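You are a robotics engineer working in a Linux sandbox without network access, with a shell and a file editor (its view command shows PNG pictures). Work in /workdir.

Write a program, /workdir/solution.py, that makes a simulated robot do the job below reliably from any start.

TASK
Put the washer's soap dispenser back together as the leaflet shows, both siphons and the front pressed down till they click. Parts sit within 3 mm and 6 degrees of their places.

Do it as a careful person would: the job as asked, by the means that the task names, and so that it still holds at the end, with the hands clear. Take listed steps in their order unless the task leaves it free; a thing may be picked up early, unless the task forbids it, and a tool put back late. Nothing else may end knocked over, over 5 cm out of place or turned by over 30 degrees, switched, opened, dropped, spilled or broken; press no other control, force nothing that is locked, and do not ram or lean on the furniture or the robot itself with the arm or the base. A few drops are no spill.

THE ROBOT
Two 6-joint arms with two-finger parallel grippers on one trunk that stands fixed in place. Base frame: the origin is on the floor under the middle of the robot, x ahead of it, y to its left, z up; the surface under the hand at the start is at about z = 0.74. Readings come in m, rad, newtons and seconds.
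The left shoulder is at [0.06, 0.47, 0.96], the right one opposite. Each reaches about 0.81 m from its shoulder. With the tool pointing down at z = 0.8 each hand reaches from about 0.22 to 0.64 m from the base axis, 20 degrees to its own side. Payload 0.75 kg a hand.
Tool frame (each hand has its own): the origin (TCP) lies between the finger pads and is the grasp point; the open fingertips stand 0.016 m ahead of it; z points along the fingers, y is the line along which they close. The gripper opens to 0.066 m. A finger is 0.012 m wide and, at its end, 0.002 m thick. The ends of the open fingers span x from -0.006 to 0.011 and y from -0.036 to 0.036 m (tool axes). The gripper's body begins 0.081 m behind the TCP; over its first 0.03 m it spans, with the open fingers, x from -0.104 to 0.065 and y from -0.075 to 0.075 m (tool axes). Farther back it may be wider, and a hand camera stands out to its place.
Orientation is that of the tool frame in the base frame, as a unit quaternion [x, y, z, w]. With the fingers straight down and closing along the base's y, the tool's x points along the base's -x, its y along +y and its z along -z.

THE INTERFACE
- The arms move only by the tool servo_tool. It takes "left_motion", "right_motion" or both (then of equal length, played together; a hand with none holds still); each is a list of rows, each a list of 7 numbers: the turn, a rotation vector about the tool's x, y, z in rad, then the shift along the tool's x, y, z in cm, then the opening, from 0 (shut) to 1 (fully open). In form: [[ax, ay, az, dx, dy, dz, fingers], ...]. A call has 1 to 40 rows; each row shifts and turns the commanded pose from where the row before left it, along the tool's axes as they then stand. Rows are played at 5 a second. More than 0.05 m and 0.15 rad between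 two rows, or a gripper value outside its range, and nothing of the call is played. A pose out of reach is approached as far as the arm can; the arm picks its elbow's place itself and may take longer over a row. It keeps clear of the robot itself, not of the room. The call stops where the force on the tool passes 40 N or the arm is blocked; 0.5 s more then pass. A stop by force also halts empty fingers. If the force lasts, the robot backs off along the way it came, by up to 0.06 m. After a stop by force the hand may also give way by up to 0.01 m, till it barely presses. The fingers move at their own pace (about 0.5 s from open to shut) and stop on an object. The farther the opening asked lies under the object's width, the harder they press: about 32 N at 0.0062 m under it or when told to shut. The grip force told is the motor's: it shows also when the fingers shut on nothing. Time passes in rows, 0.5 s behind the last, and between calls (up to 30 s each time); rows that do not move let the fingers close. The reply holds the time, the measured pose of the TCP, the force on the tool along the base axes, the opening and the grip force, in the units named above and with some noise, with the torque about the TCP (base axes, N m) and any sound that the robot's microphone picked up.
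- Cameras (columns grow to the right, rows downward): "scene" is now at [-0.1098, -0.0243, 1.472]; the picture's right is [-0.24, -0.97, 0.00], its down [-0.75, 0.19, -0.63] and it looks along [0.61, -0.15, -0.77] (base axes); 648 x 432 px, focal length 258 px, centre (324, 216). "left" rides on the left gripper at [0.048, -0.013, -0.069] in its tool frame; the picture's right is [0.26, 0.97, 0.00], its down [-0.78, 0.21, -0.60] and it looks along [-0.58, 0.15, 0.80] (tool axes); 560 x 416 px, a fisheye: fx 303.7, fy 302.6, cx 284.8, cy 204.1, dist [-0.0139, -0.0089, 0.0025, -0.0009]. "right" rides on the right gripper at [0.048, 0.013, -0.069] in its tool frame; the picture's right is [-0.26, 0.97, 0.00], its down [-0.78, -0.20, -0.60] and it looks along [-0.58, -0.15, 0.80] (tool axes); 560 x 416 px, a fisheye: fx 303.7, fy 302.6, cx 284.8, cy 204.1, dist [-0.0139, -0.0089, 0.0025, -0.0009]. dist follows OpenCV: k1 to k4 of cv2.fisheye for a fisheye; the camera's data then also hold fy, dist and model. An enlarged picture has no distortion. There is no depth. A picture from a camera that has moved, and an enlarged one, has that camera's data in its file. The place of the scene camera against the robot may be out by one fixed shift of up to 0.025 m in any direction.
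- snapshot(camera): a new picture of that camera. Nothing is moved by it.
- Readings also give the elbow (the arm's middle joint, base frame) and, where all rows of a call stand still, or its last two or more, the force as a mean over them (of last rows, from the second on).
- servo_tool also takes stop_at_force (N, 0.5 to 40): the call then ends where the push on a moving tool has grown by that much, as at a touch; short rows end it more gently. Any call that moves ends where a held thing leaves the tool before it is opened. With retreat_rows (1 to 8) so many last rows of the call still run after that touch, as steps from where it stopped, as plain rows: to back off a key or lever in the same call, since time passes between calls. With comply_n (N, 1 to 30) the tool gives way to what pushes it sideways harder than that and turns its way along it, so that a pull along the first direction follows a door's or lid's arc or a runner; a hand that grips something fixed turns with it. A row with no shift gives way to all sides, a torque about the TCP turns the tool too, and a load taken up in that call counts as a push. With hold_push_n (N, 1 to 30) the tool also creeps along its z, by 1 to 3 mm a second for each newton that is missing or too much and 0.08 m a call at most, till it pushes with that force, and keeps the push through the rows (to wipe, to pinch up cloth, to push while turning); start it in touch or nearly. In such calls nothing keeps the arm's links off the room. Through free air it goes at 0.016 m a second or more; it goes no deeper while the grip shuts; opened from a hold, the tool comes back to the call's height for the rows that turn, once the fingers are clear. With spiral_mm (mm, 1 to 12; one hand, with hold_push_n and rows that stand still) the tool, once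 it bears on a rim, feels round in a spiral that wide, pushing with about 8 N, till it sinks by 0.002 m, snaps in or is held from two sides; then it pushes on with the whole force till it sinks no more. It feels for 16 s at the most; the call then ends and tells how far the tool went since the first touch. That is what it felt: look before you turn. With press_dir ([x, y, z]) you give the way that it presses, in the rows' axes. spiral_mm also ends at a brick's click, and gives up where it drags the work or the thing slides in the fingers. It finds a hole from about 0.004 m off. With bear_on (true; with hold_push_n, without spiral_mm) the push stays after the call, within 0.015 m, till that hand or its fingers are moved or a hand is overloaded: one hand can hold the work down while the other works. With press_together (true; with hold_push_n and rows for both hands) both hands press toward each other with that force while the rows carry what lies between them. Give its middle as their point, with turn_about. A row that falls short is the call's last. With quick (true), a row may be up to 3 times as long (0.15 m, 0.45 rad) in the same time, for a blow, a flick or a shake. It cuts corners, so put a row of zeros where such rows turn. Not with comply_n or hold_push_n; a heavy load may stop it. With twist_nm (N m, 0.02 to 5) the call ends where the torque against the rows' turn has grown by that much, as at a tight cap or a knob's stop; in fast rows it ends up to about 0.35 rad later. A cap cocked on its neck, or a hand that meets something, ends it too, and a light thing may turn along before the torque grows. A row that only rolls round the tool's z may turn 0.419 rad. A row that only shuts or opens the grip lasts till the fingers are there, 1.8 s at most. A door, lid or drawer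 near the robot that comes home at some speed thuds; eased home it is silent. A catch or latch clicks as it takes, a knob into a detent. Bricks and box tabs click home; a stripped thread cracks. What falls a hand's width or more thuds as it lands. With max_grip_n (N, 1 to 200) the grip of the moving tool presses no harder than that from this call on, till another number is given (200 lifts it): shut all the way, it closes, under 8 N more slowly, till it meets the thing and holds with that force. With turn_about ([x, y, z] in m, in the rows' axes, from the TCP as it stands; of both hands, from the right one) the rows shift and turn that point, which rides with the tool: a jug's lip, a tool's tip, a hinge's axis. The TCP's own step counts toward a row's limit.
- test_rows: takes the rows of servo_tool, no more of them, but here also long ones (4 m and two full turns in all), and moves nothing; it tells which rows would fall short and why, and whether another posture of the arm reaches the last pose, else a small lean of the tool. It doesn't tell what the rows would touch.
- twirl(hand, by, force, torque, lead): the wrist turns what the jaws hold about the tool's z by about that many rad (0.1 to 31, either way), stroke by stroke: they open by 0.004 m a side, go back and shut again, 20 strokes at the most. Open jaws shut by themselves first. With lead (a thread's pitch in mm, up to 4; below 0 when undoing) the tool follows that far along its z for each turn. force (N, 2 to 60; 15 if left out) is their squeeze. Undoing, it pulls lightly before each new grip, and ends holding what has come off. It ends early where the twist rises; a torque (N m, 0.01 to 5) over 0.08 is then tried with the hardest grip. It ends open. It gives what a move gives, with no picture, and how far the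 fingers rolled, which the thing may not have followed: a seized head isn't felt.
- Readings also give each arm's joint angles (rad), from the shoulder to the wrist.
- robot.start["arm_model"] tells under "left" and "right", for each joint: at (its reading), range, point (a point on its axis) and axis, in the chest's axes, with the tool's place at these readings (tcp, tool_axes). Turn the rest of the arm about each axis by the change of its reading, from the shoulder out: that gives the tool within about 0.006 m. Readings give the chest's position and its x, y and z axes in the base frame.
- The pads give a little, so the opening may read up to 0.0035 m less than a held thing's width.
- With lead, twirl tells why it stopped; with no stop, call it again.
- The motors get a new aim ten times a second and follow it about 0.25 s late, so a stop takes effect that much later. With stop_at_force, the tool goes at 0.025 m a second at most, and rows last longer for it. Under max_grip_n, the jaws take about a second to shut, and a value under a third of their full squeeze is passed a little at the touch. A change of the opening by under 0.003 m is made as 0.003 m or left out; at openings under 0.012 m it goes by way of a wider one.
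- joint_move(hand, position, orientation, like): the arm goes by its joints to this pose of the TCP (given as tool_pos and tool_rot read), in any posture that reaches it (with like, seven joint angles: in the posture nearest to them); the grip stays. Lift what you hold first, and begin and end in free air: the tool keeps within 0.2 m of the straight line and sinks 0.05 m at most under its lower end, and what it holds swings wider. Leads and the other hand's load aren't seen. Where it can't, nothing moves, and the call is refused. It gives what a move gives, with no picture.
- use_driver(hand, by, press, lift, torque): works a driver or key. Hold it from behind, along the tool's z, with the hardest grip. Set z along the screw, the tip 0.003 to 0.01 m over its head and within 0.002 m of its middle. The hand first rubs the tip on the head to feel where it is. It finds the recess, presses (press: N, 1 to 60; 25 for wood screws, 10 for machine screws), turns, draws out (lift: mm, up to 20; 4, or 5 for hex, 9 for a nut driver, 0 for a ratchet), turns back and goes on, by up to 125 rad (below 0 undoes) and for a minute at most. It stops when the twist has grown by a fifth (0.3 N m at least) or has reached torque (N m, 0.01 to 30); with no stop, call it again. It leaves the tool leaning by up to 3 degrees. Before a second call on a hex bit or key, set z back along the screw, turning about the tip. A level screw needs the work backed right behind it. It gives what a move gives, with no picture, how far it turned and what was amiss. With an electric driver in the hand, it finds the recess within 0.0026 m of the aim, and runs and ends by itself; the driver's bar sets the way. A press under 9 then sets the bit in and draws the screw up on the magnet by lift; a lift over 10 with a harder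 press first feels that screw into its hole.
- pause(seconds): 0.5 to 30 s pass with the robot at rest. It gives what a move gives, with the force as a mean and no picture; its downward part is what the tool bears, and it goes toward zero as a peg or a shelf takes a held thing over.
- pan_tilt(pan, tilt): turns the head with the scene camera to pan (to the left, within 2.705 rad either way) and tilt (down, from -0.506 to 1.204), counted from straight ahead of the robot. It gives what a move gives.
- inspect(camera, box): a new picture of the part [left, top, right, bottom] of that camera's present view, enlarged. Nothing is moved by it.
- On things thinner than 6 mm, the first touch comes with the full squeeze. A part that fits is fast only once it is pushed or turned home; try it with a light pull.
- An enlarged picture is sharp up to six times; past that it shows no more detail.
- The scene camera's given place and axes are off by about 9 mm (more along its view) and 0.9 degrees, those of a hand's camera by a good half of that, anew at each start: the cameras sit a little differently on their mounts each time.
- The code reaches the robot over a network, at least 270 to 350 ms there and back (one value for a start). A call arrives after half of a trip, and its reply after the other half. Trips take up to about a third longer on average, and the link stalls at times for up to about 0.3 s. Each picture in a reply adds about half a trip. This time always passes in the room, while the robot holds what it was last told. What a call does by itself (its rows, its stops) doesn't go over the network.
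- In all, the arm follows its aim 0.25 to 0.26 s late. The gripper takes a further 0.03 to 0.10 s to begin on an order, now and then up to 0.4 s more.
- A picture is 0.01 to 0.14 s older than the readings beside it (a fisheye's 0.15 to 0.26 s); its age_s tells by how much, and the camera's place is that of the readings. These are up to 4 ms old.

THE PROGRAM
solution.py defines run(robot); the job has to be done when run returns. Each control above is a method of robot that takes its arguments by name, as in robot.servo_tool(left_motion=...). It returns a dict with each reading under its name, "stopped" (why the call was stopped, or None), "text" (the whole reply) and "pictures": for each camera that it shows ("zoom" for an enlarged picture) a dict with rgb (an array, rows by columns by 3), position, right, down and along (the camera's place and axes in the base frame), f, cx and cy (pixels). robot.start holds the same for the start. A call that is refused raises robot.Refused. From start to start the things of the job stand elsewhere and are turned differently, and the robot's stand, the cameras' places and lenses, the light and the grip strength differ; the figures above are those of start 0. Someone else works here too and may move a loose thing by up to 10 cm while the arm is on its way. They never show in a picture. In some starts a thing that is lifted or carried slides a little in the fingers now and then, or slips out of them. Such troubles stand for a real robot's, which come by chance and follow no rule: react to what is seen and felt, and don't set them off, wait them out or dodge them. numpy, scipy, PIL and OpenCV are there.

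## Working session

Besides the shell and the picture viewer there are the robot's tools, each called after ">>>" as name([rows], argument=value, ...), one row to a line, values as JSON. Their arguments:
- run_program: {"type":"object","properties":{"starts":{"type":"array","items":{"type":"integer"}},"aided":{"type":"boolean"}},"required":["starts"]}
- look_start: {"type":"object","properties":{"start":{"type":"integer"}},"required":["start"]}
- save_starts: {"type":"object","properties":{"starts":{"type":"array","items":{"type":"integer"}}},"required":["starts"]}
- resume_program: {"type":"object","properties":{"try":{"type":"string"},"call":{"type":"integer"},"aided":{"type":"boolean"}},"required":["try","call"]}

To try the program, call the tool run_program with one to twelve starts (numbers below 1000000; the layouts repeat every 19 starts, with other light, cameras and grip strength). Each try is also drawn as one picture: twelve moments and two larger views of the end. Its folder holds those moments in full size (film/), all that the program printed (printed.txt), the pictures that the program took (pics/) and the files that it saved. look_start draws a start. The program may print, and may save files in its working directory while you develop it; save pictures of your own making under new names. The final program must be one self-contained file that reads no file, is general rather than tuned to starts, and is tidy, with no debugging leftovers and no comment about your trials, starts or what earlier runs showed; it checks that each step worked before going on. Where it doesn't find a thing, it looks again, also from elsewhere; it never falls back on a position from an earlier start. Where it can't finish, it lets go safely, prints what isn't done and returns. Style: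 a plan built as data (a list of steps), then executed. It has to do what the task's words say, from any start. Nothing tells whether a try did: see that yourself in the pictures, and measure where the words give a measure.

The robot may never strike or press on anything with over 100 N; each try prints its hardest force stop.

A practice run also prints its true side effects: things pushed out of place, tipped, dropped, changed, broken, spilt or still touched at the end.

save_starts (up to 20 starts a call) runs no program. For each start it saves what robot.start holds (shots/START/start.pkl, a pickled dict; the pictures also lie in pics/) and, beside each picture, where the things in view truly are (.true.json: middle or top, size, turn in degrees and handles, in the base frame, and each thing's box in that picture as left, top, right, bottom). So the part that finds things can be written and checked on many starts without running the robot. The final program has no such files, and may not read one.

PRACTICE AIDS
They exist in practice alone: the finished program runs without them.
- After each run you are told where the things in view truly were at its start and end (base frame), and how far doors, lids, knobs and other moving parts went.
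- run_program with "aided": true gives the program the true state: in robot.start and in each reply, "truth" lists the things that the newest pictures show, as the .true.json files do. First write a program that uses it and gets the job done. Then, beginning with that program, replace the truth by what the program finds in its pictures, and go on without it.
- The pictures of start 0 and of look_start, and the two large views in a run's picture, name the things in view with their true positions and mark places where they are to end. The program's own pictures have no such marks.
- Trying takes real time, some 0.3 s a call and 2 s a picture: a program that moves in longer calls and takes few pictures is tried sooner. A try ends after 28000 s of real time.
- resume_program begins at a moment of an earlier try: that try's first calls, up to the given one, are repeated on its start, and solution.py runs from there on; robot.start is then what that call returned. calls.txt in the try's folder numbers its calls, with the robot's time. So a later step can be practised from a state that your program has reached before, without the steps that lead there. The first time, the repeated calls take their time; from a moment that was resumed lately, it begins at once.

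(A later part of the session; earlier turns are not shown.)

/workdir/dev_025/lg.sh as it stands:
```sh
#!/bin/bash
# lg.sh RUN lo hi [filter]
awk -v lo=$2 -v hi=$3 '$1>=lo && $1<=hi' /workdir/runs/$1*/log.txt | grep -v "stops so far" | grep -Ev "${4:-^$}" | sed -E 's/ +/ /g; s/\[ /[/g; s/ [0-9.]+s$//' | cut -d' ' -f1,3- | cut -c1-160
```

>>> run_program(starts=[29,30,31,32,33,34,35,36,37,38])

```text
start 29: the program ran to its end; ended at 755 s after 273 calls; force stops 0; side effects: none; picture: runs/034_start29/film.png
truly, at the start (base frame, m): soap dispenser middle [0.413, 0.225, 0.765], turned -17.0 degrees; soap divider middle [0.426, -0.3, 0.778], turned -90.0 degrees; prewash insert middle [0.457, -0.043, 0.776], turned 98.0 degrees; bleach siphon middle [0.368, -0.21, 0.774], turned -141.0 degrees; softener siphon middle [0.47, -0.227, 0.774], turned -90.0 degrees; dispenser front middle [0.426, -0.375, 0.786], turned -90.0 degrees; draining board middle [0.426, -0.242, 0.752], turned -90.0 degrees
truly, at the end (base frame, m): soap dispenser middle [0.367, 0.019, 0.765], turned 180.0 degrees; soap divider middle [0.388, 0.047, 0.776], turned 180.0 degrees; prewash insert middle [0.443, -0.011, 0.776], turned 180.0 degrees; bleach siphon middle [0.362, -0.012, 0.775], turned -179.0 degrees; softener siphon middle [0.289, -0.012, 0.775], turned 0.0 degrees; dispenser front middle [0.236, 0.019, 0.78], turned -180.0 degrees; bottom letter boxes door middle [0.547, -0.606, 1.07], turned to 0.0 degrees (shut 0.0, open 105.0); draining board middle [0.427, -0.241, 0.752], turned -90.0 degrees; network plug middle [0.566, -0.438, 0.746], turned 90.0 degrees; third letter boxes door middle [0.547, -0.606, 1.21], turned to 0.0 degrees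 (shut 0.0, open 105.0); network plug middle [0.566, -0.482, 0.746], turned 90.0 degrees; power plug middle [0.568, -0.538, 0.745], turned 90.0 degrees; power plug middle [0.568, -0.582, 0.745], turned 90.0 degrees; teal t-shirt middle [0.629, 0.533, 0.781], its own corners (two of the hem, then the upper outer ends) [[0.694, 0.533, 0.746], [0.633, 0.531, 0.746], [0.595, 0.627, 0.746], [0.68, 0.452, 0.746]], the middle of its top edge [0.554, 0.562, 0.751], 18% lying open; blue network lead middle [0.698, -0.46, 0.743]; second letter boxes door middle [0.547, -0.606, 1.35], turned to 0.0 degrees (shut 0.0, open 105.0)
truly, parts that move: bottom letter boxes door turns from 0 (shut) to 105 (open) degrees: 0 at the start, 0 to 0 on the way, 0 at the end; third letter boxes door turns from 0 (shut) to 105 (open) degrees: 0 at the start, 0 to 0 on the way, 0 at the end; second letter boxes door turns from 0 (shut) to 105 (open) degrees: 0 at the start, 0 to 0 on the way, 0 at the end
Trouble: the bleach siphon is not where it was
The dispenser is put together.

start 30: the program ran to its end; ended at 557 s after 217 calls; force stops 0; side effects: none; picture: runs/034_start30/film.png
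truly, at the start (base frame, m): soap dispenser middle [0.36, 0.191, 0.765], turned 114.0 degrees; soap divider middle [0.345, -0.298, 0.778], turned -90.0 degrees; prewash insert middle [0.327, -0.134, 0.778], turned -166.0 degrees; bleach siphon middle [0.301, -0.225, 0.774], turned -90.0 degrees; softener siphon middle [0.389, -0.225, 0.774], turned -90.0 degrees; dispenser front middle [0.345, -0.372, 0.786], turned -90.0 degrees; draining board middle [0.345, -0.24, 0.752], turned -90.0 degrees; dispenser leaflet middle [0.68, 0.109, 0.873], turned -97.0 degrees
truly, at the end (base frame, m): soap dispenser middle [0.375, 0.021, 0.765], turned 179.0 degrees; soap divider middle [0.395, 0.048, 0.776], turned -1.0 degrees; prewash insert middle [0.452, -0.01, 0.776], turned 179.0 degrees; bleach siphon middle [0.369, -0.01, 0.775], turned -1.0 degrees; softener siphon middle [0.296, -0.009, 0.775], turned 180.0 degrees; dispenser front middle [0.244, 0.022, 0.78], turned 179.0 degrees; bottom letter boxes door middle [0.447, -0.606, 1.07], turned to 0.0 degrees (shut 0.0, open 105.0); network plug middle [0.466, -0.438, 0.746], turned 90.0 degrees; network plug middle [0.466, -0.482, 0.746], turned 90.0 degrees; third letter boxes door middle [0.447, -0.606, 1.21], turned to 0.0 degrees (shut 0.0, open 105.0); draining board middle [0.346, -0.239, 0.752], turned -90.0 degrees; power plug middle [0.468, -0.538, 0.745], turned 90.0 degrees; teal t-shirt middle [0.529, 0.533, 0.781], its own corners (two of the hem, then the upper outer ends) [[0.594, 0.533, 0.746], [0.533, 0.531, 0.746], [0.495, 0.627, 0.746], [0.58, 0.452, 0.746]], the middle of its top edge [0.454, 0.562, 0.751], 18% lying open; blue network lead middle [0.598, -0.46, 0.743]; power plug middle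 [0.468, -0.582, 0.745], turned 90.0 degrees; black power lead middle [0.598, -0.56, 0.742]
truly, parts that move: bottom letter boxes door turns from 0 (shut) to 105 (open) degrees: 0 at the start, 0 to 0 on the way, 0 at the end; third letter boxes door turns from 0 (shut) to 105 (open) degrees: 0 at the start, 0 to 0 on the way, 0 at the end
The dispenser is put together.

start 31: the program ran to its end; ended at 811 s after 278 calls; force stops 0; side effects: none; picture: runs/034_start31/film.png
truly, at the start (base frame, m): soap dispenser middle [0.395, 0.151, 0.765], turned -103.0 degrees; soap divider middle [0.345, -0.298, 0.778], turned -90.0 degrees; prewash insert middle [0.342, -0.036, 0.775], turned 10.0 degrees; bleach siphon middle [0.301, -0.225, 0.774], turned -90.0 degrees; softener siphon middle [0.389, -0.225, 0.774], turned -90.0 degrees; dispenser front middle [0.345, -0.372, 0.786], turned -90.0 degrees; draining board middle [0.345, -0.24, 0.752], turned -90.0 degrees; dispenser leaflet middle [0.663, 0.019, 0.873], turned -98.0 degrees; teal t-shirt middle [0.53, 0.533, 0.781], its own corners (two of the hem, then the upper outer ends) [[0.594, 0.533, 0.746], [0.533, 0.53, 0.746], [0.495, 0.627, 0.746], [0.58, 0.452, 0.746]], the middle of its top edge [0.455, 0.562, 0.751], 18% lying open; washing tub middle [0.615, 0.54, 0.777], turned 0.0 degrees
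truly, at the end (base frame, m): soap dispenser middle [0.367, 0.068, 0.765], turned -179.0 degrees; soap divider middle [0.344, -0.298, 0.778], turned -90.0 degrees; prewash insert middle [0.443, 0.039, 0.776], turned 1.0 degrees; bleach siphon middle [0.363, 0.037, 0.775], turned 2.0 degrees; softener siphon middle [0.29, 0.036, 0.775], turned -179.0 degrees; dispenser front middle [0.344, -0.372, 0.786], turned -90.0 degrees; bottom letter boxes door middle [0.447, -0.606, 1.07], turned to 0.0 degrees (shut 0.0, open 105.0); network plug middle [0.466, -0.438, 0.746], turned 90.0 degrees; network plug middle [0.466, -0.482, 0.746], turned 90.0 degrees; third letter boxes door middle [0.447, -0.606, 1.21], turned to 0.0 degrees (shut 0.0, open 105.0); draining board middle [0.344, -0.24, 0.752], turned -90.0 degrees; power plug middle [0.468, -0.538, 0.745], turned 90.0 degrees; blue network lead middle [0.598, -0.46, 0.743]; teal t-shirt middle [0.53, 0.533, 0.781], its own corners (two of the hem, then the upper outer ends) [[0.594, 0.533, 0.746], [0.533, 0.53, 0.746], [0.495, 0.627, 0.746], [0.58, 0.452, 0.746]], the middle of its top edge [0.455, 0.562, 0.751], 18% lying open; power plug middle [0.468, -0.582, 0.745], turned 90.0 degrees; black power lead middle [0.598, -0.56, 0.742]
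truly, parts that move: bottom letter boxes door turns from 0 (shut) to 105 (open) degrees: 0 at the start, 0 to 0 on the way, 0 at the end; third letter boxes door turns from 0 (shut) to 105 (open) degrees: 0 at the start, 0 to 0 on the way, 0 at the end
Trouble: no hand can take the divider where it lies
Trouble: no hand can take the divider where it lies
Trouble: no hand can take the divider where it lies
Trouble: no hand can take the divider where it lies
Trouble: no hand can take the divider where it lies
Trouble: no hand can take the divider where it lies
Not done: put_in divider; put_in front; clear_away

start 32: the program ran to its end; ended at 1040 s after 368 calls; force stops 0; side effects: sd front on the floor; picture: runs/034_start32/film.png
truly, at the start (base frame, m): soap dispenser middle [0.441, 0.12, 0.765], turned -104.0 degrees; soap divider middle [0.421, -0.276, 0.778], turned -92.0 degrees; prewash insert middle [0.368, -0.113, 0.778], turned 161.0 degrees; bleach siphon middle [0.379, -0.202, 0.774], turned -92.0 degrees; softener siphon middle [0.467, -0.205, 0.774], turned -92.0 degrees; dispenser front middle [0.418, -0.351, 0.786], turned -92.0 degrees; draining board middle [0.422, -0.218, 0.752], turned -92.0 degrees
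truly, at the end (base frame, m): soap dispenser middle [0.366, 0.04, 0.765], turned 179.0 degrees; soap divider middle [0.386, 0.066, 0.776], turned -1.0 degrees; prewash insert middle [0.441, 0.007, 0.776], turned 0.0 degrees; bleach siphon middle [0.36, 0.009, 0.775], turned -1.0 degrees; softener siphon middle [0.287, 0.01, 0.775], turned 179.0 degrees; bottom letter boxes door middle [0.547, -0.606, 1.07], turned to 0.0 degrees (shut 0.0, open 105.0); network plug middle [0.566, -0.438, 0.746], turned 90.0 degrees; draining board middle [0.421, -0.218, 0.752], turned -92.0 degrees; third letter boxes door middle [0.547, -0.606, 1.21], turned to 0.0 degrees (shut 0.0, open 105.0); network plug middle [0.566, -0.482, 0.746], turned 90.0 degrees; power plug middle [0.568, -0.538, 0.745], turned 90.0 degrees; power plug middle [0.568, -0.582, 0.745], turned 90.0 degrees; teal t-shirt middle [0.63, 0.533, 0.781], its own corners (two of the hem, then the upper outer ends) [[0.694, 0.533, 0.746], [0.633, 0.53, 0.746], [0.595, 0.627, 0.746], [0.68, 0.452, 0.746]], the middle of its top edge [0.555, 0.562, 0.751], 18% lying open; blue network lead middle [0.698, -0.46, 0.743]; black power lead middle [0.698, -0.56, 0.742]; washing tub middle [0.715, 0.54, 0.777], turned 0.0 degrees
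truly, parts that move: bottom letter boxes door turns from 0 (shut) to 105 (open) degrees: 0 at the start, 0 to 0 on the way, 0 at the end; third letter boxes door turns from 0 (shut) to 105 (open) degrees: 0 at the start, 0 to 0 on the way, 0 at the end
Trouble: the right hand was stopped: stopped in row 28 (right hand): the held thing left the tool; the commanded pose is now the measured one
Trouble: the right hand was stopped: stopped in row 23 (right hand): the held thing left the tool; the commanded pose is now the measured one
Trouble: the front is not in sight
Trouble: the front is not in sight
Trouble: the front is not in sight
Trouble: the front is not in sight
Trouble: the front is not in sight
Not done: put_in front; clear_away

start 33: the program ran to its end; ended at 648 s after 255 calls; force stops 0; side effects: none; picture: runs/034_start33/film.png
truly, at the start (base frame, m): soap dispenser middle [0.407, 0.13, 0.765], turned -46.0 degrees; soap divider middle [0.345, -0.298, 0.778], turned -90.0 degrees; prewash insert middle [0.398, -0.075, 0.778], turned 90.0 degrees; bleach siphon middle [0.318, -0.237, 0.774], turned -73.0 degrees; softener siphon middle [0.389, -0.225, 0.774], turned -90.0 degrees; dispenser front middle [0.345, -0.372, 0.786], turned -90.0 degrees; draining board middle [0.345, -0.24, 0.752], turned -90.0 degrees; dispenser leaflet middle [0.683, -0.046, 0.873], turned -85.0 degrees
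truly, at the end (base frame, m): soap dispenser middle [0.36, 0.039, 0.765], turned -180.0 degrees; soap divider middle [0.38, 0.067, 0.776], turned 0.0 degrees; prewash insert middle [0.439, 0.009, 0.776], turned -180.0 degrees; bleach siphon middle [0.356, 0.008, 0.775], turned 0.0 degrees; softener siphon middle [0.283, 0.008, 0.775], turned 0.0 degrees; dispenser front middle [0.23, 0.039, 0.78], turned -180.0 degrees; bottom letter boxes door middle [0.447, -0.606, 1.07], turned to 0.0 degrees (shut 0.0, open 105.0); network plug middle [0.466, -0.438, 0.746], turned 90.0 degrees; network plug middle [0.466, -0.482, 0.746], turned 90.0 degrees; third letter boxes door middle [0.447, -0.606, 1.21], turned to 0.0 degrees (shut 0.0, open 105.0); draining board middle [0.345, -0.24, 0.752], turned -90.0 degrees; power plug middle [0.468, -0.538, 0.745], turned 90.0 degrees; teal t-shirt middle [0.53, 0.533, 0.781], its own corners (two of the hem, then the upper outer ends) [[0.594, 0.533, 0.746], [0.533, 0.53, 0.746], [0.495, 0.627, 0.746], [0.58, 0.452, 0.746]], the middle of its top edge [0.455, 0.562, 0.751], 18% lying open; blue network lead middle [0.598, -0.46, 0.743]; power plug middle [0.468, -0.582, 0.745], turned 90.0 degrees; black power lead middle [0.598, -0.56, 0.742]
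truly, parts that move: bottom letter boxes door turns from 0 (shut) to 105 (open) degrees: 0 at the start, 0 to 0 on the way, 0 at the end; third letter boxes door turns from 0 (shut) to 105 (open) degrees: 0 at the start, 0 to 0 on the way, 0 at the end; second letter boxes door turns from 0 (shut) to 105 (open) degrees: 0 at the start, 0 to 0 on the way, 0 at the end
The dispenser is put together.

start 34: the program ran to its end; ended at 659 s after 239 calls; force stops 0; side effects: none; picture: runs/034_start34/film.png
truly, at the start (base frame, m): soap dispenser middle [0.364, 0.156, 0.765], turned 102.0 degrees; soap divider middle [0.345, -0.298, 0.778], turned -90.0 degrees; prewash insert middle [0.345, -0.118, 0.778], turned -90.0 degrees; bleach siphon middle [0.315, -0.229, 0.774], turned 150.0 degrees; softener siphon middle [0.389, -0.225, 0.774], turned -90.0 degrees; dispenser front middle [0.345, -0.372, 0.786], turned -90.0 degrees; draining board middle [0.345, -0.24, 0.752], turned -90.0 degrees; dispenser leaflet middle [0.67, 0.051, 0.873], turned -86.0 degrees; network plug middle [0.466, -0.438, 0.746], turned 90.0 degrees; network plug middle [0.466, -0.482, 0.746], turned 90.0 degrees
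truly, at the end (base frame, m): soap dispenser middle [0.368, 0.023, 0.765], turned 178.0 degrees; soap divider middle [0.389, 0.05, 0.776], turned -2.0 degrees; prewash insert middle [0.442, -0.01, 0.776], turned 179.0 degrees; bleach siphon middle [0.362, -0.008, 0.775], turned -2.0 degrees; softener siphon middle [0.289, -0.005, 0.775], turned 178.0 degrees; dispenser front middle [0.237, 0.027, 0.78], turned 178.0 degrees; bottom letter boxes door middle [0.447, -0.606, 1.07], turned to 0.0 degrees (shut 0.0, open 105.0); network plug middle [0.466, -0.438, 0.746], turned 90.0 degrees; third letter boxes door middle [0.447, -0.606, 1.21], turned to 0.0 degrees (shut 0.0, open 105.0); network plug middle [0.466, -0.482, 0.746], turned 90.0 degrees; draining board middle [0.345, -0.24, 0.752], turned -90.0 degrees; power plug middle [0.468, -0.538, 0.745], turned 90.0 degrees; teal t-shirt middle [0.53, 0.533, 0.781], its own corners (two of the hem, then the upper outer ends) [[0.594, 0.533, 0.746], [0.533, 0.53, 0.746], [0.495, 0.627, 0.746], [0.58, 0.452, 0.746]], the middle of its top edge [0.455, 0.562, 0.751], 18% lying open; blue network lead middle [0.598, -0.46, 0.743]; power plug middle [0.468, -0.582, 0.745], turned 90.0 degrees; black power lead middle [0.598, -0.56, 0.742]
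truly, parts that move: bottom letter boxes door turns from 0 (shut) to 105 (open) degrees: 0 at the start, 0 to 0 on the way, 0 at the end; third letter boxes door turns from 0 (shut) to 105 (open) degrees: 0 at the start, 0 to 0 on the way, 0 at the end
Trouble: the right hand was stopped: stopped in row 11 (right hand): the held thing left the tool; the commanded pose is now the measured one
The dispenser is put together.

start 35: the program ran to its end; ended at 965 s after 365 calls; force stops 0; side effects: none; picture: runs/034_start35/film.png
truly, at the start (base frame, m): soap dispenser middle [0.387, 0.125, 0.765], turned 109.0 degrees; soap divider middle [0.34, -0.39, 0.778], turned -91.0 degrees; prewash insert middle [0.343, -0.138, 0.776], turned -174.0 degrees; bleach siphon middle [0.29, -0.298, 0.774], turned -109.0 degrees; softener siphon middle [0.385, -0.318, 0.774], turned -91.0 degrees; dispenser front middle [0.338, -0.464, 0.786], turned -91.0 degrees; draining board middle [0.341, -0.332, 0.752], turned -91.0 degrees; network plug middle [0.466, -0.538, 0.746], turned 90.0 degrees; network plug middle [0.466, -0.582, 0.746], turned 90.0 degrees; blue network lead middle [0.598, -0.56, 0.743]; bottom letter boxes door middle [0.447, -0.706, 1.07], turned to 0.0 degrees (shut 0.0, open 105.0); power plug middle [0.468, -0.638, 0.745], turned 90.0 degrees; dispenser leaflet middle [0.68, 0.022, 0.873], turned -104.0 degrees; third letter boxes door middle [0.447, -0.706, 1.21], turned to 0.0 degrees (shut 0.0, open 105.0); power plug middle [0.468, -0.682, 0.745], turned 90.0 degrees
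truly, at the end (base frame, m): soap dispenser middle [0.377, 0.025, 0.765], turned -180.0 degrees; soap divider middle [0.397, 0.053, 0.776], turned 0.0 degrees; prewash insert middle [0.453, -0.006, 0.776], turned -179.0 degrees; bleach siphon middle [0.373, -0.006, 0.775], turned -179.0 degrees; softener siphon middle [0.3, -0.006, 0.775], turned 180.0 degrees; dispenser front middle [0.247, 0.025, 0.78], turned -180.0 degrees; teal t-shirt middle [0.53, 0.433, 0.781], its own corners (two of the hem, then the upper outer ends) [[0.594, 0.433, 0.746], [0.533, 0.43, 0.746], [0.495, 0.527, 0.746], [0.58, 0.352, 0.746]], the middle of its top edge [0.455, 0.462, 0.751], 18% lying open; draining board middle [0.343, -0.333, 0.752], turned -92.0 degrees; network plug middle [0.466, -0.538, 0.746], turned 90.0 degrees; bottom letter boxes door middle [0.447, -0.706, 1.07], turned to 0.0 degrees (shut 0.0, open 105.0); washing tub middle [0.615, 0.44, 0.777], turned 0.0 degrees; network plug middle [0.466, -0.582, 0.746], turned 90.0 degrees; blue network lead middle [0.598, -0.56, 0.743]; third letter boxes door middle [0.447, -0.706, 1.21], turned to 0.0 degrees (shut 0.0, open 105.0); orange t-shirt middle [0.696, 0.445, 0.783], its own corners (two of the hem, then the upper outer ends) [[0.716, 0.489, 0.746], [0.711, 0.423, 0.747], [0.72, 0.362, 0.746], [0.659, 0.51, 0.746]], the middle of its top edge [0.711, 0.399, 0.793], 16% lying open; power plug middle [0.468, -0.638, 0.745], turned 90.0 degrees
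truly, parts that move: bottom letter boxes door turns from 0 (shut) to 105 (open) degrees: 0 at the start, 0 to 0 on the way, 0 at the end; third letter boxes door turns from 0 (shut) to 105 (open) degrees: 0 at the start, 0 to 0 on the way, 0 at the end
Trouble: the bleach siphon is not where it was
The dispenser is put together.

start 36: the program ran to its end; ended at 1333 s after 417 calls; force stops 0; side effects: sd front is still touched; picture: runs/034_start36/film.png
truly, at the start (base frame, m): soap dispenser middle [0.39, 0.171, 0.765], turned -125.0 degrees; soap divider middle [0.345, -0.298, 0.778], turned -90.0 degrees; prewash insert middle [0.376, -0.131, 0.778], turned 17.0 degrees; bleach siphon middle [0.301, -0.225, 0.774], turned -90.0 degrees; softener siphon middle [0.389, -0.225, 0.774], turned -90.0 degrees; dispenser front middle [0.345, -0.372, 0.786], turned -90.0 degrees; draining board middle [0.345, -0.24, 0.752], turned -90.0 degrees; network plug middle [0.466, -0.438, 0.746], turned 90.0 degrees; network plug middle [0.466, -0.482, 0.746], turned 90.0 degrees
truly, at the end (base frame, m): soap dispenser middle [0.367, 0.028, 0.765], turned -180.0 degrees; soap divider middle [0.386, 0.056, 0.776], turned 0.0 degrees; prewash insert middle [0.443, -0.003, 0.776], turned 1.0 degrees; bleach siphon middle [0.362, -0.003, 0.775], turned -1.0 degrees; softener siphon middle [0.289, -0.004, 0.775], turned 0.0 degrees; dispenser front middle [0.201, 0.017, 0.782], turned -177.0 degrees; bottom letter boxes door middle [0.447, -0.606, 1.07], turned to 0.0 degrees (shut 0.0, open 105.0); network plug middle [0.466, -0.438, 0.746], turned 90.0 degrees; network plug middle [0.466, -0.482, 0.746], turned 90.0 degrees; third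 letter boxes door middle [0.447, -0.606, 1.21], turned to 0.0 degrees (shut 0.0, open 105.0); draining board middle [0.344, -0.24, 0.752], turned -90.0 degrees; power plug middle [0.468, -0.538, 0.745], turned 90.0 degrees; teal t-shirt middle [0.53, 0.533, 0.781], its own corners (two of the hem, then the upper outer ends) [[0.594, 0.533, 0.746], [0.533, 0.53, 0.746], [0.495, 0.627, 0.746], [0.58, 0.452, 0.746]], the middle of its top edge [0.455, 0.562, 0.751], 18% lying open; blue network lead middle [0.598, -0.46, 0.743]; power plug middle [0.468, -0.582, 0.745], turned 90.0 degrees; black power lead middle [0.598, -0.56, 0.742]
truly, parts that move: bottom letter boxes door turns from 0 (shut) to 105 (open) degrees: 0 at the start, 0 to 0 on the way, 0 at the end; third letter boxes door turns from 0 (shut) to 105 (open) degrees: 0 at the start, 0 to 0 on the way, 0 at the end
Trouble: the right hand was stopped: stopped in row 13 (right hand): the held thing left the tool; the commanded pose is now the measured one
Trouble: no hand can take the front where it lies
Trouble: the front is not in sight
Trouble: the front is not in sight
Trouble: the front is not in sight
Trouble: the front is not in sight
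Not done: put_in front; clear_away

start 37: the program ran to its end; ended at 612 s after 230 calls; force stops 0; side effects: none; picture: runs/034_start37/film.png
truly, at the start (base frame, m): soap dispenser middle [0.421, 0.132, 0.765], turned 42.0 degrees; soap divider middle [0.417, -0.331, 0.778], turned -88.0 degrees; prewash insert middle [0.374, -0.158, 0.778], turned -2.0 degrees; bleach siphon middle [0.392, -0.251, 0.774], turned -76.0 degrees; softener siphon middle [0.458, -0.256, 0.774], turned -88.0 degrees; dispenser front middle [0.42, -0.405, 0.786], turned -88.0 degrees; draining board middle [0.415, -0.273, 0.752], turned -88.0 degrees
truly, at the end (base frame, m): soap dispenser middle [0.369, 0.019, 0.765], turned -180.0 degrees; soap divider middle [0.389, 0.046, 0.776], turned 1.0 degrees; prewash insert middle [0.445, -0.011, 0.776], turned -179.0 degrees; bleach siphon middle [0.364, -0.012, 0.775], turned -180.0 degrees; softener siphon middle [0.291, -0.013, 0.775], turned 180.0 degrees; dispenser front middle [0.238, 0.018, 0.78], turned -180.0 degrees; draining board middle [0.416, -0.272, 0.752], turned -88.0 degrees; bottom letter boxes door middle [0.547, -0.656, 1.07], turned to 0.0 degrees (shut 0.0, open 105.0); network plug middle [0.566, -0.488, 0.746], turned 90.0 degrees; network plug middle [0.566, -0.532, 0.746], turned 90.0 degrees; teal t-shirt middle [0.629, 0.483, 0.781], its own corners (two of the hem, then the upper outer ends) [[0.694, 0.483, 0.746], [0.633, 0.481, 0.746], [0.595, 0.577, 0.746], [0.68, 0.402, 0.746]], the middle of its top edge [0.554, 0.512, 0.751], 18% lying open; third letter boxes door middle [0.547, -0.656, 1.21], turned to 0.0 degrees (shut 0.0, open 105.0); power plug middle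 [0.568, -0.588, 0.745], turned 90.0 degrees; power plug middle [0.568, -0.632, 0.745], turned 90.0 degrees; blue network lead middle [0.698, -0.51, 0.743]; washing tub middle [0.715, 0.49, 0.777], turned 0.0 degrees
truly, parts that move: bottom letter boxes door turns from 0 (shut) to 105 (open) degrees: 0 at the start, 0 to 0 on the way, 0 at the end; third letter boxes door turns from 0 (shut) to 105 (open) degrees: 0 at the start, 0 to 0 on the way, 0 at the end
The dispenser is put together.

start 38: the program ran to its end; ended at 691 s after 255 calls; force stops 0; side effects: none; picture: runs/034_start38/film.png
truly, at the start (base frame, m): soap dispenser middle [0.447, 0.073, 0.765], turned -164.0 degrees; soap divider middle [0.429, -0.348, 0.778], turned -82.0 degrees; prewash insert middle [0.448, -0.154, 0.778], turned -97.0 degrees; bleach siphon middle [0.364, -0.247, 0.774], turned 76.0 degrees; softener siphon middle [0.442, -0.257, 0.774], turned -172.0 degrees; dispenser front middle [0.439, -0.422, 0.786], turned -82.0 degrees; draining board middle [0.421, -0.291, 0.752], turned -82.0 degrees; teal t-shirt middle [0.63, 0.433, 0.781], its own corners (two of the hem, then the upper outer ends) [[0.694, 0.433, 0.746], [0.633, 0.43, 0.746], [0.595, 0.527, 0.746], [0.68, 0.352, 0.746]], the middle of its top edge [0.555, 0.462, 0.751], 18% lying open; network plug middle [0.566, -0.538, 0.746], turned 90.0 degrees
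truly, at the end (base frame, m): soap dispenser middle [0.37, 0.015, 0.765], turned 179.0 degrees; soap divider middle [0.391, 0.043, 0.776], turned -1.0 degrees; prewash insert middle [0.448, -0.016, 0.776], turned 179.0 degrees; bleach siphon middle [0.365, -0.015, 0.775], turned 178.0 degrees; softener siphon middle [0.292, -0.014, 0.775], turned -2.0 degrees; dispenser front middle [0.239, 0.018, 0.78], turned 178.0 degrees; draining board middle [0.421, -0.29, 0.752], turned -82.0 degrees; teal t-shirt middle [0.63, 0.433, 0.781], its own corners (two of the hem, then the upper outer ends) [[0.694, 0.433, 0.746], [0.633, 0.43, 0.746], [0.595, 0.527, 0.746], [0.68, 0.352, 0.746]], the middle of its top edge [0.555, 0.462, 0.751], 18% lying open; network plug middle [0.566, -0.538, 0.746], turned 90.0 degrees; bottom letter boxes door middle [0.547, -0.706, 1.07], turned to 0.0 degrees (shut 0.0, open 105.0); network plug middle [0.566, -0.582, 0.746], turned 90.0 degrees; third letter boxes door middle [0.547, -0.706, 1.21], turned to 0.0 degrees (shut 0.0, open 105.0); washing tub middle [0.715, 0.44, 0.777], turned 0.0 degrees; power plug middle [0.568, -0.638, 0.745], turned 90.0 degrees; blue network lead middle [0.698, -0.56, 0.743]; power plug middle [0.568, -0.682, 0.745], turned 90.0 degrees
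truly, parts that move: bottom letter boxes door turns from 0 (shut) to 105 (open) degrees: 0 at the start, 0 to 0 on the way, 0 at the end; third letter boxes door turns from 0 (shut) to 105 (open) degrees: 0 at the start, 0 to 0 on the way, 0 at the end
Trouble: the insert is not where it was
The dispenser is put together.
```

```bash
cd /workdir; cat dev/lg.sh; python3 dev/sm.py 34 | cut -c1-200 | grep -E "^#|@|z[0-9]"; for s in 31; do grep -n "put_in divider" runs/034_start$s/log.txt | head -2; done; awk '/put_in divider/{on=1} on' runs/034_start31/log.txt | head -40 | cut -c1-170
```

```text
#!/bin/bash
# lg.sh RUN lo hi [filter]
awk -v lo=$2 -v hi=$3 '$1>=lo && $1<=hi' $(ls -d /workdir/runs/$1* | head -1)/log.txt | grep -v "stops so far" | grep -Ev "${4:-^$}" | sed -E 's/ +/ /g; s/\[ /[/g; s/ [0-9.]+s$//' | cut -d' ' -f1,3- | cut -c1-160
# 034_start29 273   755
    28 insert p0.77 h0.67 t0.62 | z50 L9(0.3,-0.9) s0 s-1 s-1 s-1 press4 [-1 1 -1 -0 -1 -1]
    62 bring_tr t0.61 p0.00 | @ 88 the bleach siphon is not where it was
    95 bleach s p0.65 h0.75 t0.62 | z49 L6(0.5,-0.1) s0 s-1 s-0 click16
   152 softener p0.71 h0.64 t0.72 | z47 z49 L5(-0.4,-0.3) s1 s0 s0 click20
   188 divider p0.53 h0.56 t0.63 | z56 L6(0.1,-0.1) s-1 s-1 s-1 s-1 press4 [0 0 -1 -0 -0 0]
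   218 front p0.67 t0.53 h0.74 | z66 L10(4.,0.7) s1 s2 s-0 s1 s0 s0 s-1 s-1 click20
# 034_start30 217   557
    30 insert p0.75 h0.69 t0.70 | z49 z54 L7(-0.1,0.9) s1 s2 s-0 s-1 press4 [1 1 -1 -0 -0 -1]
    62 bleach s p0.67 h0.70 t0.71 | z50 L6(0.8,0.4) s-0 s-1 s-1 click20
    98 softener p0.69 h0.55 t0.72 | z52 L5(0.3,0.3) s0 s-0 s-1 click16
   133 divider p0.61 h0.46 t0.66 | z54 z61 L6(-0.4,-0.) s-1 s0 s-1 s-1 press4 [-0 0 -1 -0 -0 0]
   164 front p0.61 t0.61 h0.68 | z65 L8(4.5,-0.6) s0 s1 s-3 s-3 s-4 s-4 s-4 s-4 s-5 s-5 s-4 s-3 s1 s0 s-1 click16
# 034_start31 278   810
    29 insert p0.68 h0.70 t0.68 | z49 L15(-0.7,0.6) s-0 s1 s-0 s-1 press4 [-1 -0 -2 -0 -0 0]
    68 bleach s p0.68 h0.73 t0.70 | z48 L8(-0.2,-0.5) s0 s0 s-0 click14
   105 softener p0.75 h0.74 t0.75 | z47 L5(0.7,0.3) s-0 s0 s0 click20
   144 bring_tr t0.54 | @161 no hand can take the divider where it lies
   166 bring_tr t0.51 | @184 no hand can take the divider where it lies
   189 bring_tr t0.54 | @209 no hand can take the divider where it lies
   214 bring_tr t0.51 | @230 no hand can take the divider where it lies
   235 bring_tr t0.54 | @256 no hand can take the divider where it lies
   261 bring_tr t0.53 | @278 no hand can take the divider where it lies
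# 034_start32 368  1040
    28 insert p0.69 | @ 49 row 28 (right hand): the held thing left the tool;
    57 insert p0.70 h0.67 t0.65 | z48 L5(-0.5,-0.) s-0 s-2 s-2 s-1 press4 [-1 3 -1 1 -0 0]
    87 bleach s p0.63 h0.70 t0.65 | z48 L19(-0.3,0.4) s0 s0 s-1 click14
   136 softener p0.74 h0.74 t0.70 | z49 L9(-0.5,0.3) s-0 s-0 s-1 click20
   176 divider p0.68 h0.62 t0.63 | z58 L12(-1.,0.2) s-3 s-1 s-2 s-0 press4 [-0 -0 -2 -1 0 -0]
   213 front p0.62 | @225 row 23 (right hand): the held thing left the tool;
   225 recover t0.00 p0.26 | @256 the front is not in sight
   256 recover t0.00 p0.23 | @284 the front is not in sight
   284 recover t0.00 p0.20 | @312 the front is not in sight
   312 recover t0.00 p0.22 | @340 the front is not in sight
   340 recover t0.00 p0.25 | @368 the front is not in sight
# 034_start33 255   647
    30 insert p0.56 h0.68 t0.72 | z47 z51 L25(-1.2,0.4) s-1 s1 s-1 s-0 press4 [1 -1 0 -1 1 -0]
    90 bleach s p0.66 h0.69 t0.73 | z48 L5(0.4,-0.3) s-1 s1 s0 click16
   127 softener p0.69 h0.75 t0.73 | z60 z64 L5(-0.1,0.4) s1 s0 s0 click18
   165 divider p0.63 h0.71 t0.65 | z55 L5(0.4,-0.2) s-0 s1 s0 s-1 press4 [-0 0 -1 -0 -0 0]
   196 front p0.61 t0.60 h0.68 | z65 z71 L11(3.,0.1) s0 s-2 s-3 s-3 s-3 s-4 s-4 s-4 s-4 s-4 s-4 s-2 s1 s-1 click20
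# 034_start34 239   659
    30 insert p0.74 | @ 41 row 11 (right hand): the held thing left the tool;
    50 insert p0.72 h0.73 t0.72 | z49 L6(0.2,-0.3) s1 s-0 s1 s-0 press4 [-2 0 0 -1 0 -0]
    83 bleach s p0.74 h0.70 t0.74 | z48 L5(0.1,-0.4) s-0 s-1 s-1 click16
   118 softener p0.74 h0.70 t0.76 | z48 L7(0.3,0.2) s-0 s0 s0 click18
   153 divider p0.66 h0.66 t0.68 | z60 L11(0.7,0.3) s0 s1 s2 s1 press4 [-0 -0 -1 -0 -0 0]
   191 front p0.60 t0.57 h0.74 | z67 z85 L7(4.3,0.1) s0 s1 s-4 s-4 s-1 s-1 s1 s-3 click18
# 034_start35 365   965
    27 insert p0.68 h0.69 t0.56 | z48 L14(0.8,0.9) s1 s1 s2 s-1 press4 [-1 2 -1 -1 0 1]
    66 bleach s p0.00 | @ 75 the bleach siphon is not where it was
    82 bleach s p0.55 h0.71 t0.65 | z48 L4(0.2,-0.3) s-0 s1 s-1 click16
   150 softener p0.71 h0.71 t0.60 | z49 L7(0.3,-0.7) s-0 s0 s0 click18
   188 divider p0.68 h0.68 t0.52 | z56 L9(-1.1,-0.) s2 s1 s2 s2 press4 [-0 -0 -1 -1 0 -0]
   222 front p0.59 t0.45 h0.66 | z68 z70 L10(3.7,0.2) s-1 s1 s-3 s-3 s-2 s-3 s-7 s-7 s-7 s-6 s-6 s-6 s-6 s-4 s-4 s-4 s-4 s1 L6(4.7,1.) s2 s1 s-4 s-4 s-3 s-4 s-4 s-5 s-5 s-4 s-4 s-4 s-3 s-3 s-3 s-3 s0 
# 034_start36 417  1333
    30 insert p0.65 h0.67 t0.61 | z48 L13(0.8,-0.8) s2 s2 s-0 s0 press4 [-1 3 -0 0 0 0]
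    69 bleach s p0.66 h0.70 t0.69 | z48 L6(-0.3,-0.5) s0 s2 s-0 click20
   107 softener p0.69 h0.72 t0.68 | z48 L8(0.,0.6) s0 s1 s-1 click18
   143 divider p0.67 h0.66 t0.58 | z56 L5(0.5,-0.1) s-2 s-2 s-4 s-2 press4 [-1 0 -1 -0 -0 0]
   173 front p0.61 t0.72 | z66 @192 row 13 (right hand): the held thing left the tool;
   241 front  | @241 no hand can take the front where it lies
   241 recover t0.00 p0.02 | @289 the front is not in sight
   289 recover t0.00 p0.34 | @329 the front is not in sight
   329 recover t0.00 p0.01 | @373 the front is not in sight
   373 recover t0.00 p0.03 | @417 the front is not in sight
# 034_start37 230   612
    27 insert p0.72 h0.70 t0.65 | z49 L6(-0.,-0.8) s1 s-0 s-1 s0 press4 [-2 0 -0 -1 -1 -0]
    62 bleach s p0.71 h0.66 t0.63 | z48 L6(0.2,0.7) s-0 s-0 s-2 click20
   101 softener p0.71 h0.68 t0.67 | z48 L8(-0.5,0.) s-0 s-0 s0 click18
   143 divider p0.67 h0.66 t0.57 | z56 L6(-0.3,-0.6) s-0 s-0 s1 s-0 press4 [-1 -1 -0 -1 0 -0]
   179 front p0.66 t0.57 h0.76 | z67 L7(3.7,0.1) s2 s1 s-2 s-3 s1 s2 s1 s-2 click20
# 034_start38 255   691
    27 insert p0.16 | @ 35 the insert is not where it was
    43 insert p0.75 h0.71 t0.60 | z48 L8(-1.2,-0.3) s2 s0 s-1 s-1 press4 [2 1 -0 -1 -1 -0]
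    79 bleach s p0.70 h0.66 t0.61 | z48 L5(-0.2,-0.3) s-1 s1 s-1 click20
   114 softener p0.70 h0.71 t0.65 | z48 L5(-0.3,-0.1) s1 s0 s1 click16
   151 divider p0.68 h0.74 t0.55 | z56 L14(0.2,0.7) s-1 s-0 s1 s2 press4 [-0 0 -1 -0 0 0]
   193 front p0.59 t0.49 h0.67 | z66 L11(3.5,-1.) s-0 s-0 s-4 s-3 s-4 s-4 s-4 s-4 s-5 s-4 s-4 s-1 s1 s-2 click22
180:144   368 == put_in divider
216:166   437 == put_in divider
144   368 == put_in divider
144   368   choose None
144   368   == bring_tray
145   376     move (420.0 -380.0 1020.0) yaw 0.0 tilt 0.0 bend 1.62 miss [-1.1  2.7 -0.7] mm [ 1.3 -0.1  0.6] deg
146   382     move (363.5 64.2 864.0) yaw 2.6 tilt 0.3 bend 1.27 miss [ 2.7  1.5 -1.7] mm [0.4 0.  0. ] deg
147   382     find tray q0.59 m9.4 (371.0 70.8 736.9) yaw -179.5 tilt 0.4 d [ 3.2  3.2 -0.6] mm [ 0.5 -0.3 -2. ] deg 1.1s
147   382     level bias [-2.   1.2  3.4]
148   385     grip 21.0 -> 20.7
150   392     settle x2 bend 1.32 miss [ 0.8  0.1 -1.2] mm [ 0.3  0.1 -0. ] deg
151   392     find tray q0.56 m7.6 (369.5 70.5 737.0) yaw -177.7 tilt 0.3 d [-0.5 -0.1  0.1] mm [ 0.1  0.3 -0.3] deg 0.7s
152   396     shift [-0.1  0.  -9.8] short [-0.1  0.6 -2.1] F [ 0.7 -0.1  7.2]
153   396     find tray q0.54 m7.0 (369.6 70.2 736.8) yaw -177.8 tilt 0.3 d [ 0.  -0.3 -0.2] mm [-0.  -0.  -0.1] deg 0.6s
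153   396     find tray q0.54 m7.1 (369.6 70.2 736.8) yaw -177.8 tilt 0.3 d [ 0.  -0.3 -0.2] mm [-0.  -0.  -0.1] deg 2.4s
154   401     grip 0.0 -> 2.7
155   403     move (366.3 66.5 807.0) yaw 2.4 tilt 0.1 bend 1.33 miss [-2.2  2.6 -6. ] mm [0.6 0.6 0.1] deg
156   405     move (368.2 71.4 807.0) yaw 0.3 tilt 0.3 bend 1.35 miss [-4.1  1.  -7.1] mm [0.4 0.5 0.2] deg
157   407     move (368.2 71.4 798.0) yaw 0.3 tilt 0.3 bend 1.36 miss [-2.8 -0.7  1.4] mm [-0.1  0.1  0.2] deg
158   409     grip 17.7 -> 17.3
159   412     move (366.7 71.2 864.0) yaw 0.4 tilt 0.3 bend 1.31 miss [-0.4  1.7 -1.7] mm [ 0.1 -0.1  0.4] deg
160   418     move (420.0 330.0 1020.0) yaw 0.0 tilt 0.0 bend 1.61 miss [-2.9 -2.6 -0.4] mm [-0.8 -0.1  0.1] deg
161   418     find tray q0.68 m18.2 (379.5 74.3 739.6) yaw 178.5 tilt 0.7 d [ 7.5 -0.6 -0.4] mm [  0.1  -1.1 178.5] deg 1.3s
161   418   choose None
161   418   !! TROUBLE no hand can take the divider where it lies
161   418 == recover
162   418   find softener siphon q0.00 m-inf (300.7 45.3 746.3) yaw 178.5 tilt 0.7 d [ 0.  0. -0.] mm [0. 0. 0.] deg 0.0s
162   418   find divider q0.74 m3.00 (360.5 -301.1 726.6) yaw 88.7 tilt 0.6 scan 7.0s
162   418   find divider q0.65 m2.75 (326.1 -279.8 783.4) yaw 27.8 tilt 106.4 scan 7.0s
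162   418   find divider q0.47 m2.17 (348.7 -309.5 742.9) yaw 61.4 tilt 25.1 scan 7.0s
163   430   grip 66.0 -> 66.0
164   433   move (379.2 -301.3 887.7) yaw 0.0 tilt 0.0 bend 1.94 miss [1.4 1.2 2.1] mm [ 1.2 -0.1 -0. ] deg
166   437   move (420.0 -380.0 1020.0) yaw 0.0 tilt 0.0 bend 1.62 miss [-1.3  2.8 -2.4] mm [1.3 0.1 0.6] deg
166   437   find softener siphon q0.00 m-inf (300.7 45.3 746.3) yaw 178.5 tilt 0.7 d [0. 0. 0.] mm [-0. -0.  0.] deg 0.1s
166   437   find divider q0.71 m2.62 (346.0 -295.3 745.0) yaw 92.7 tilt 0.5 scan 4.0s
166   437   find divider q0.65 m2.32 (306.7 -295.2 767.6) yaw 88.6 tilt 43.0 scan 4.0s
166   437   find divider q0.56 m2.23 (317.8 -296.9 789.9) yaw 92.5 tilt 119.5 scan 4.0s
166   437   second_look 2.97 t1 2.92 t1 2.68 t4 2.03 t120 1.98 t109 1.97 t172 1.97 t142 1.94 t97
166   437 == put_in divider
166   437   choose None
166   437   == bring_tray
167   454     move (375.0 70.2 864.0) yaw -1.5 tilt 0.7 bend 1.25 miss [ 0.8  1.1 -0.5] mm [-0.1  0.1  0.1] deg
```

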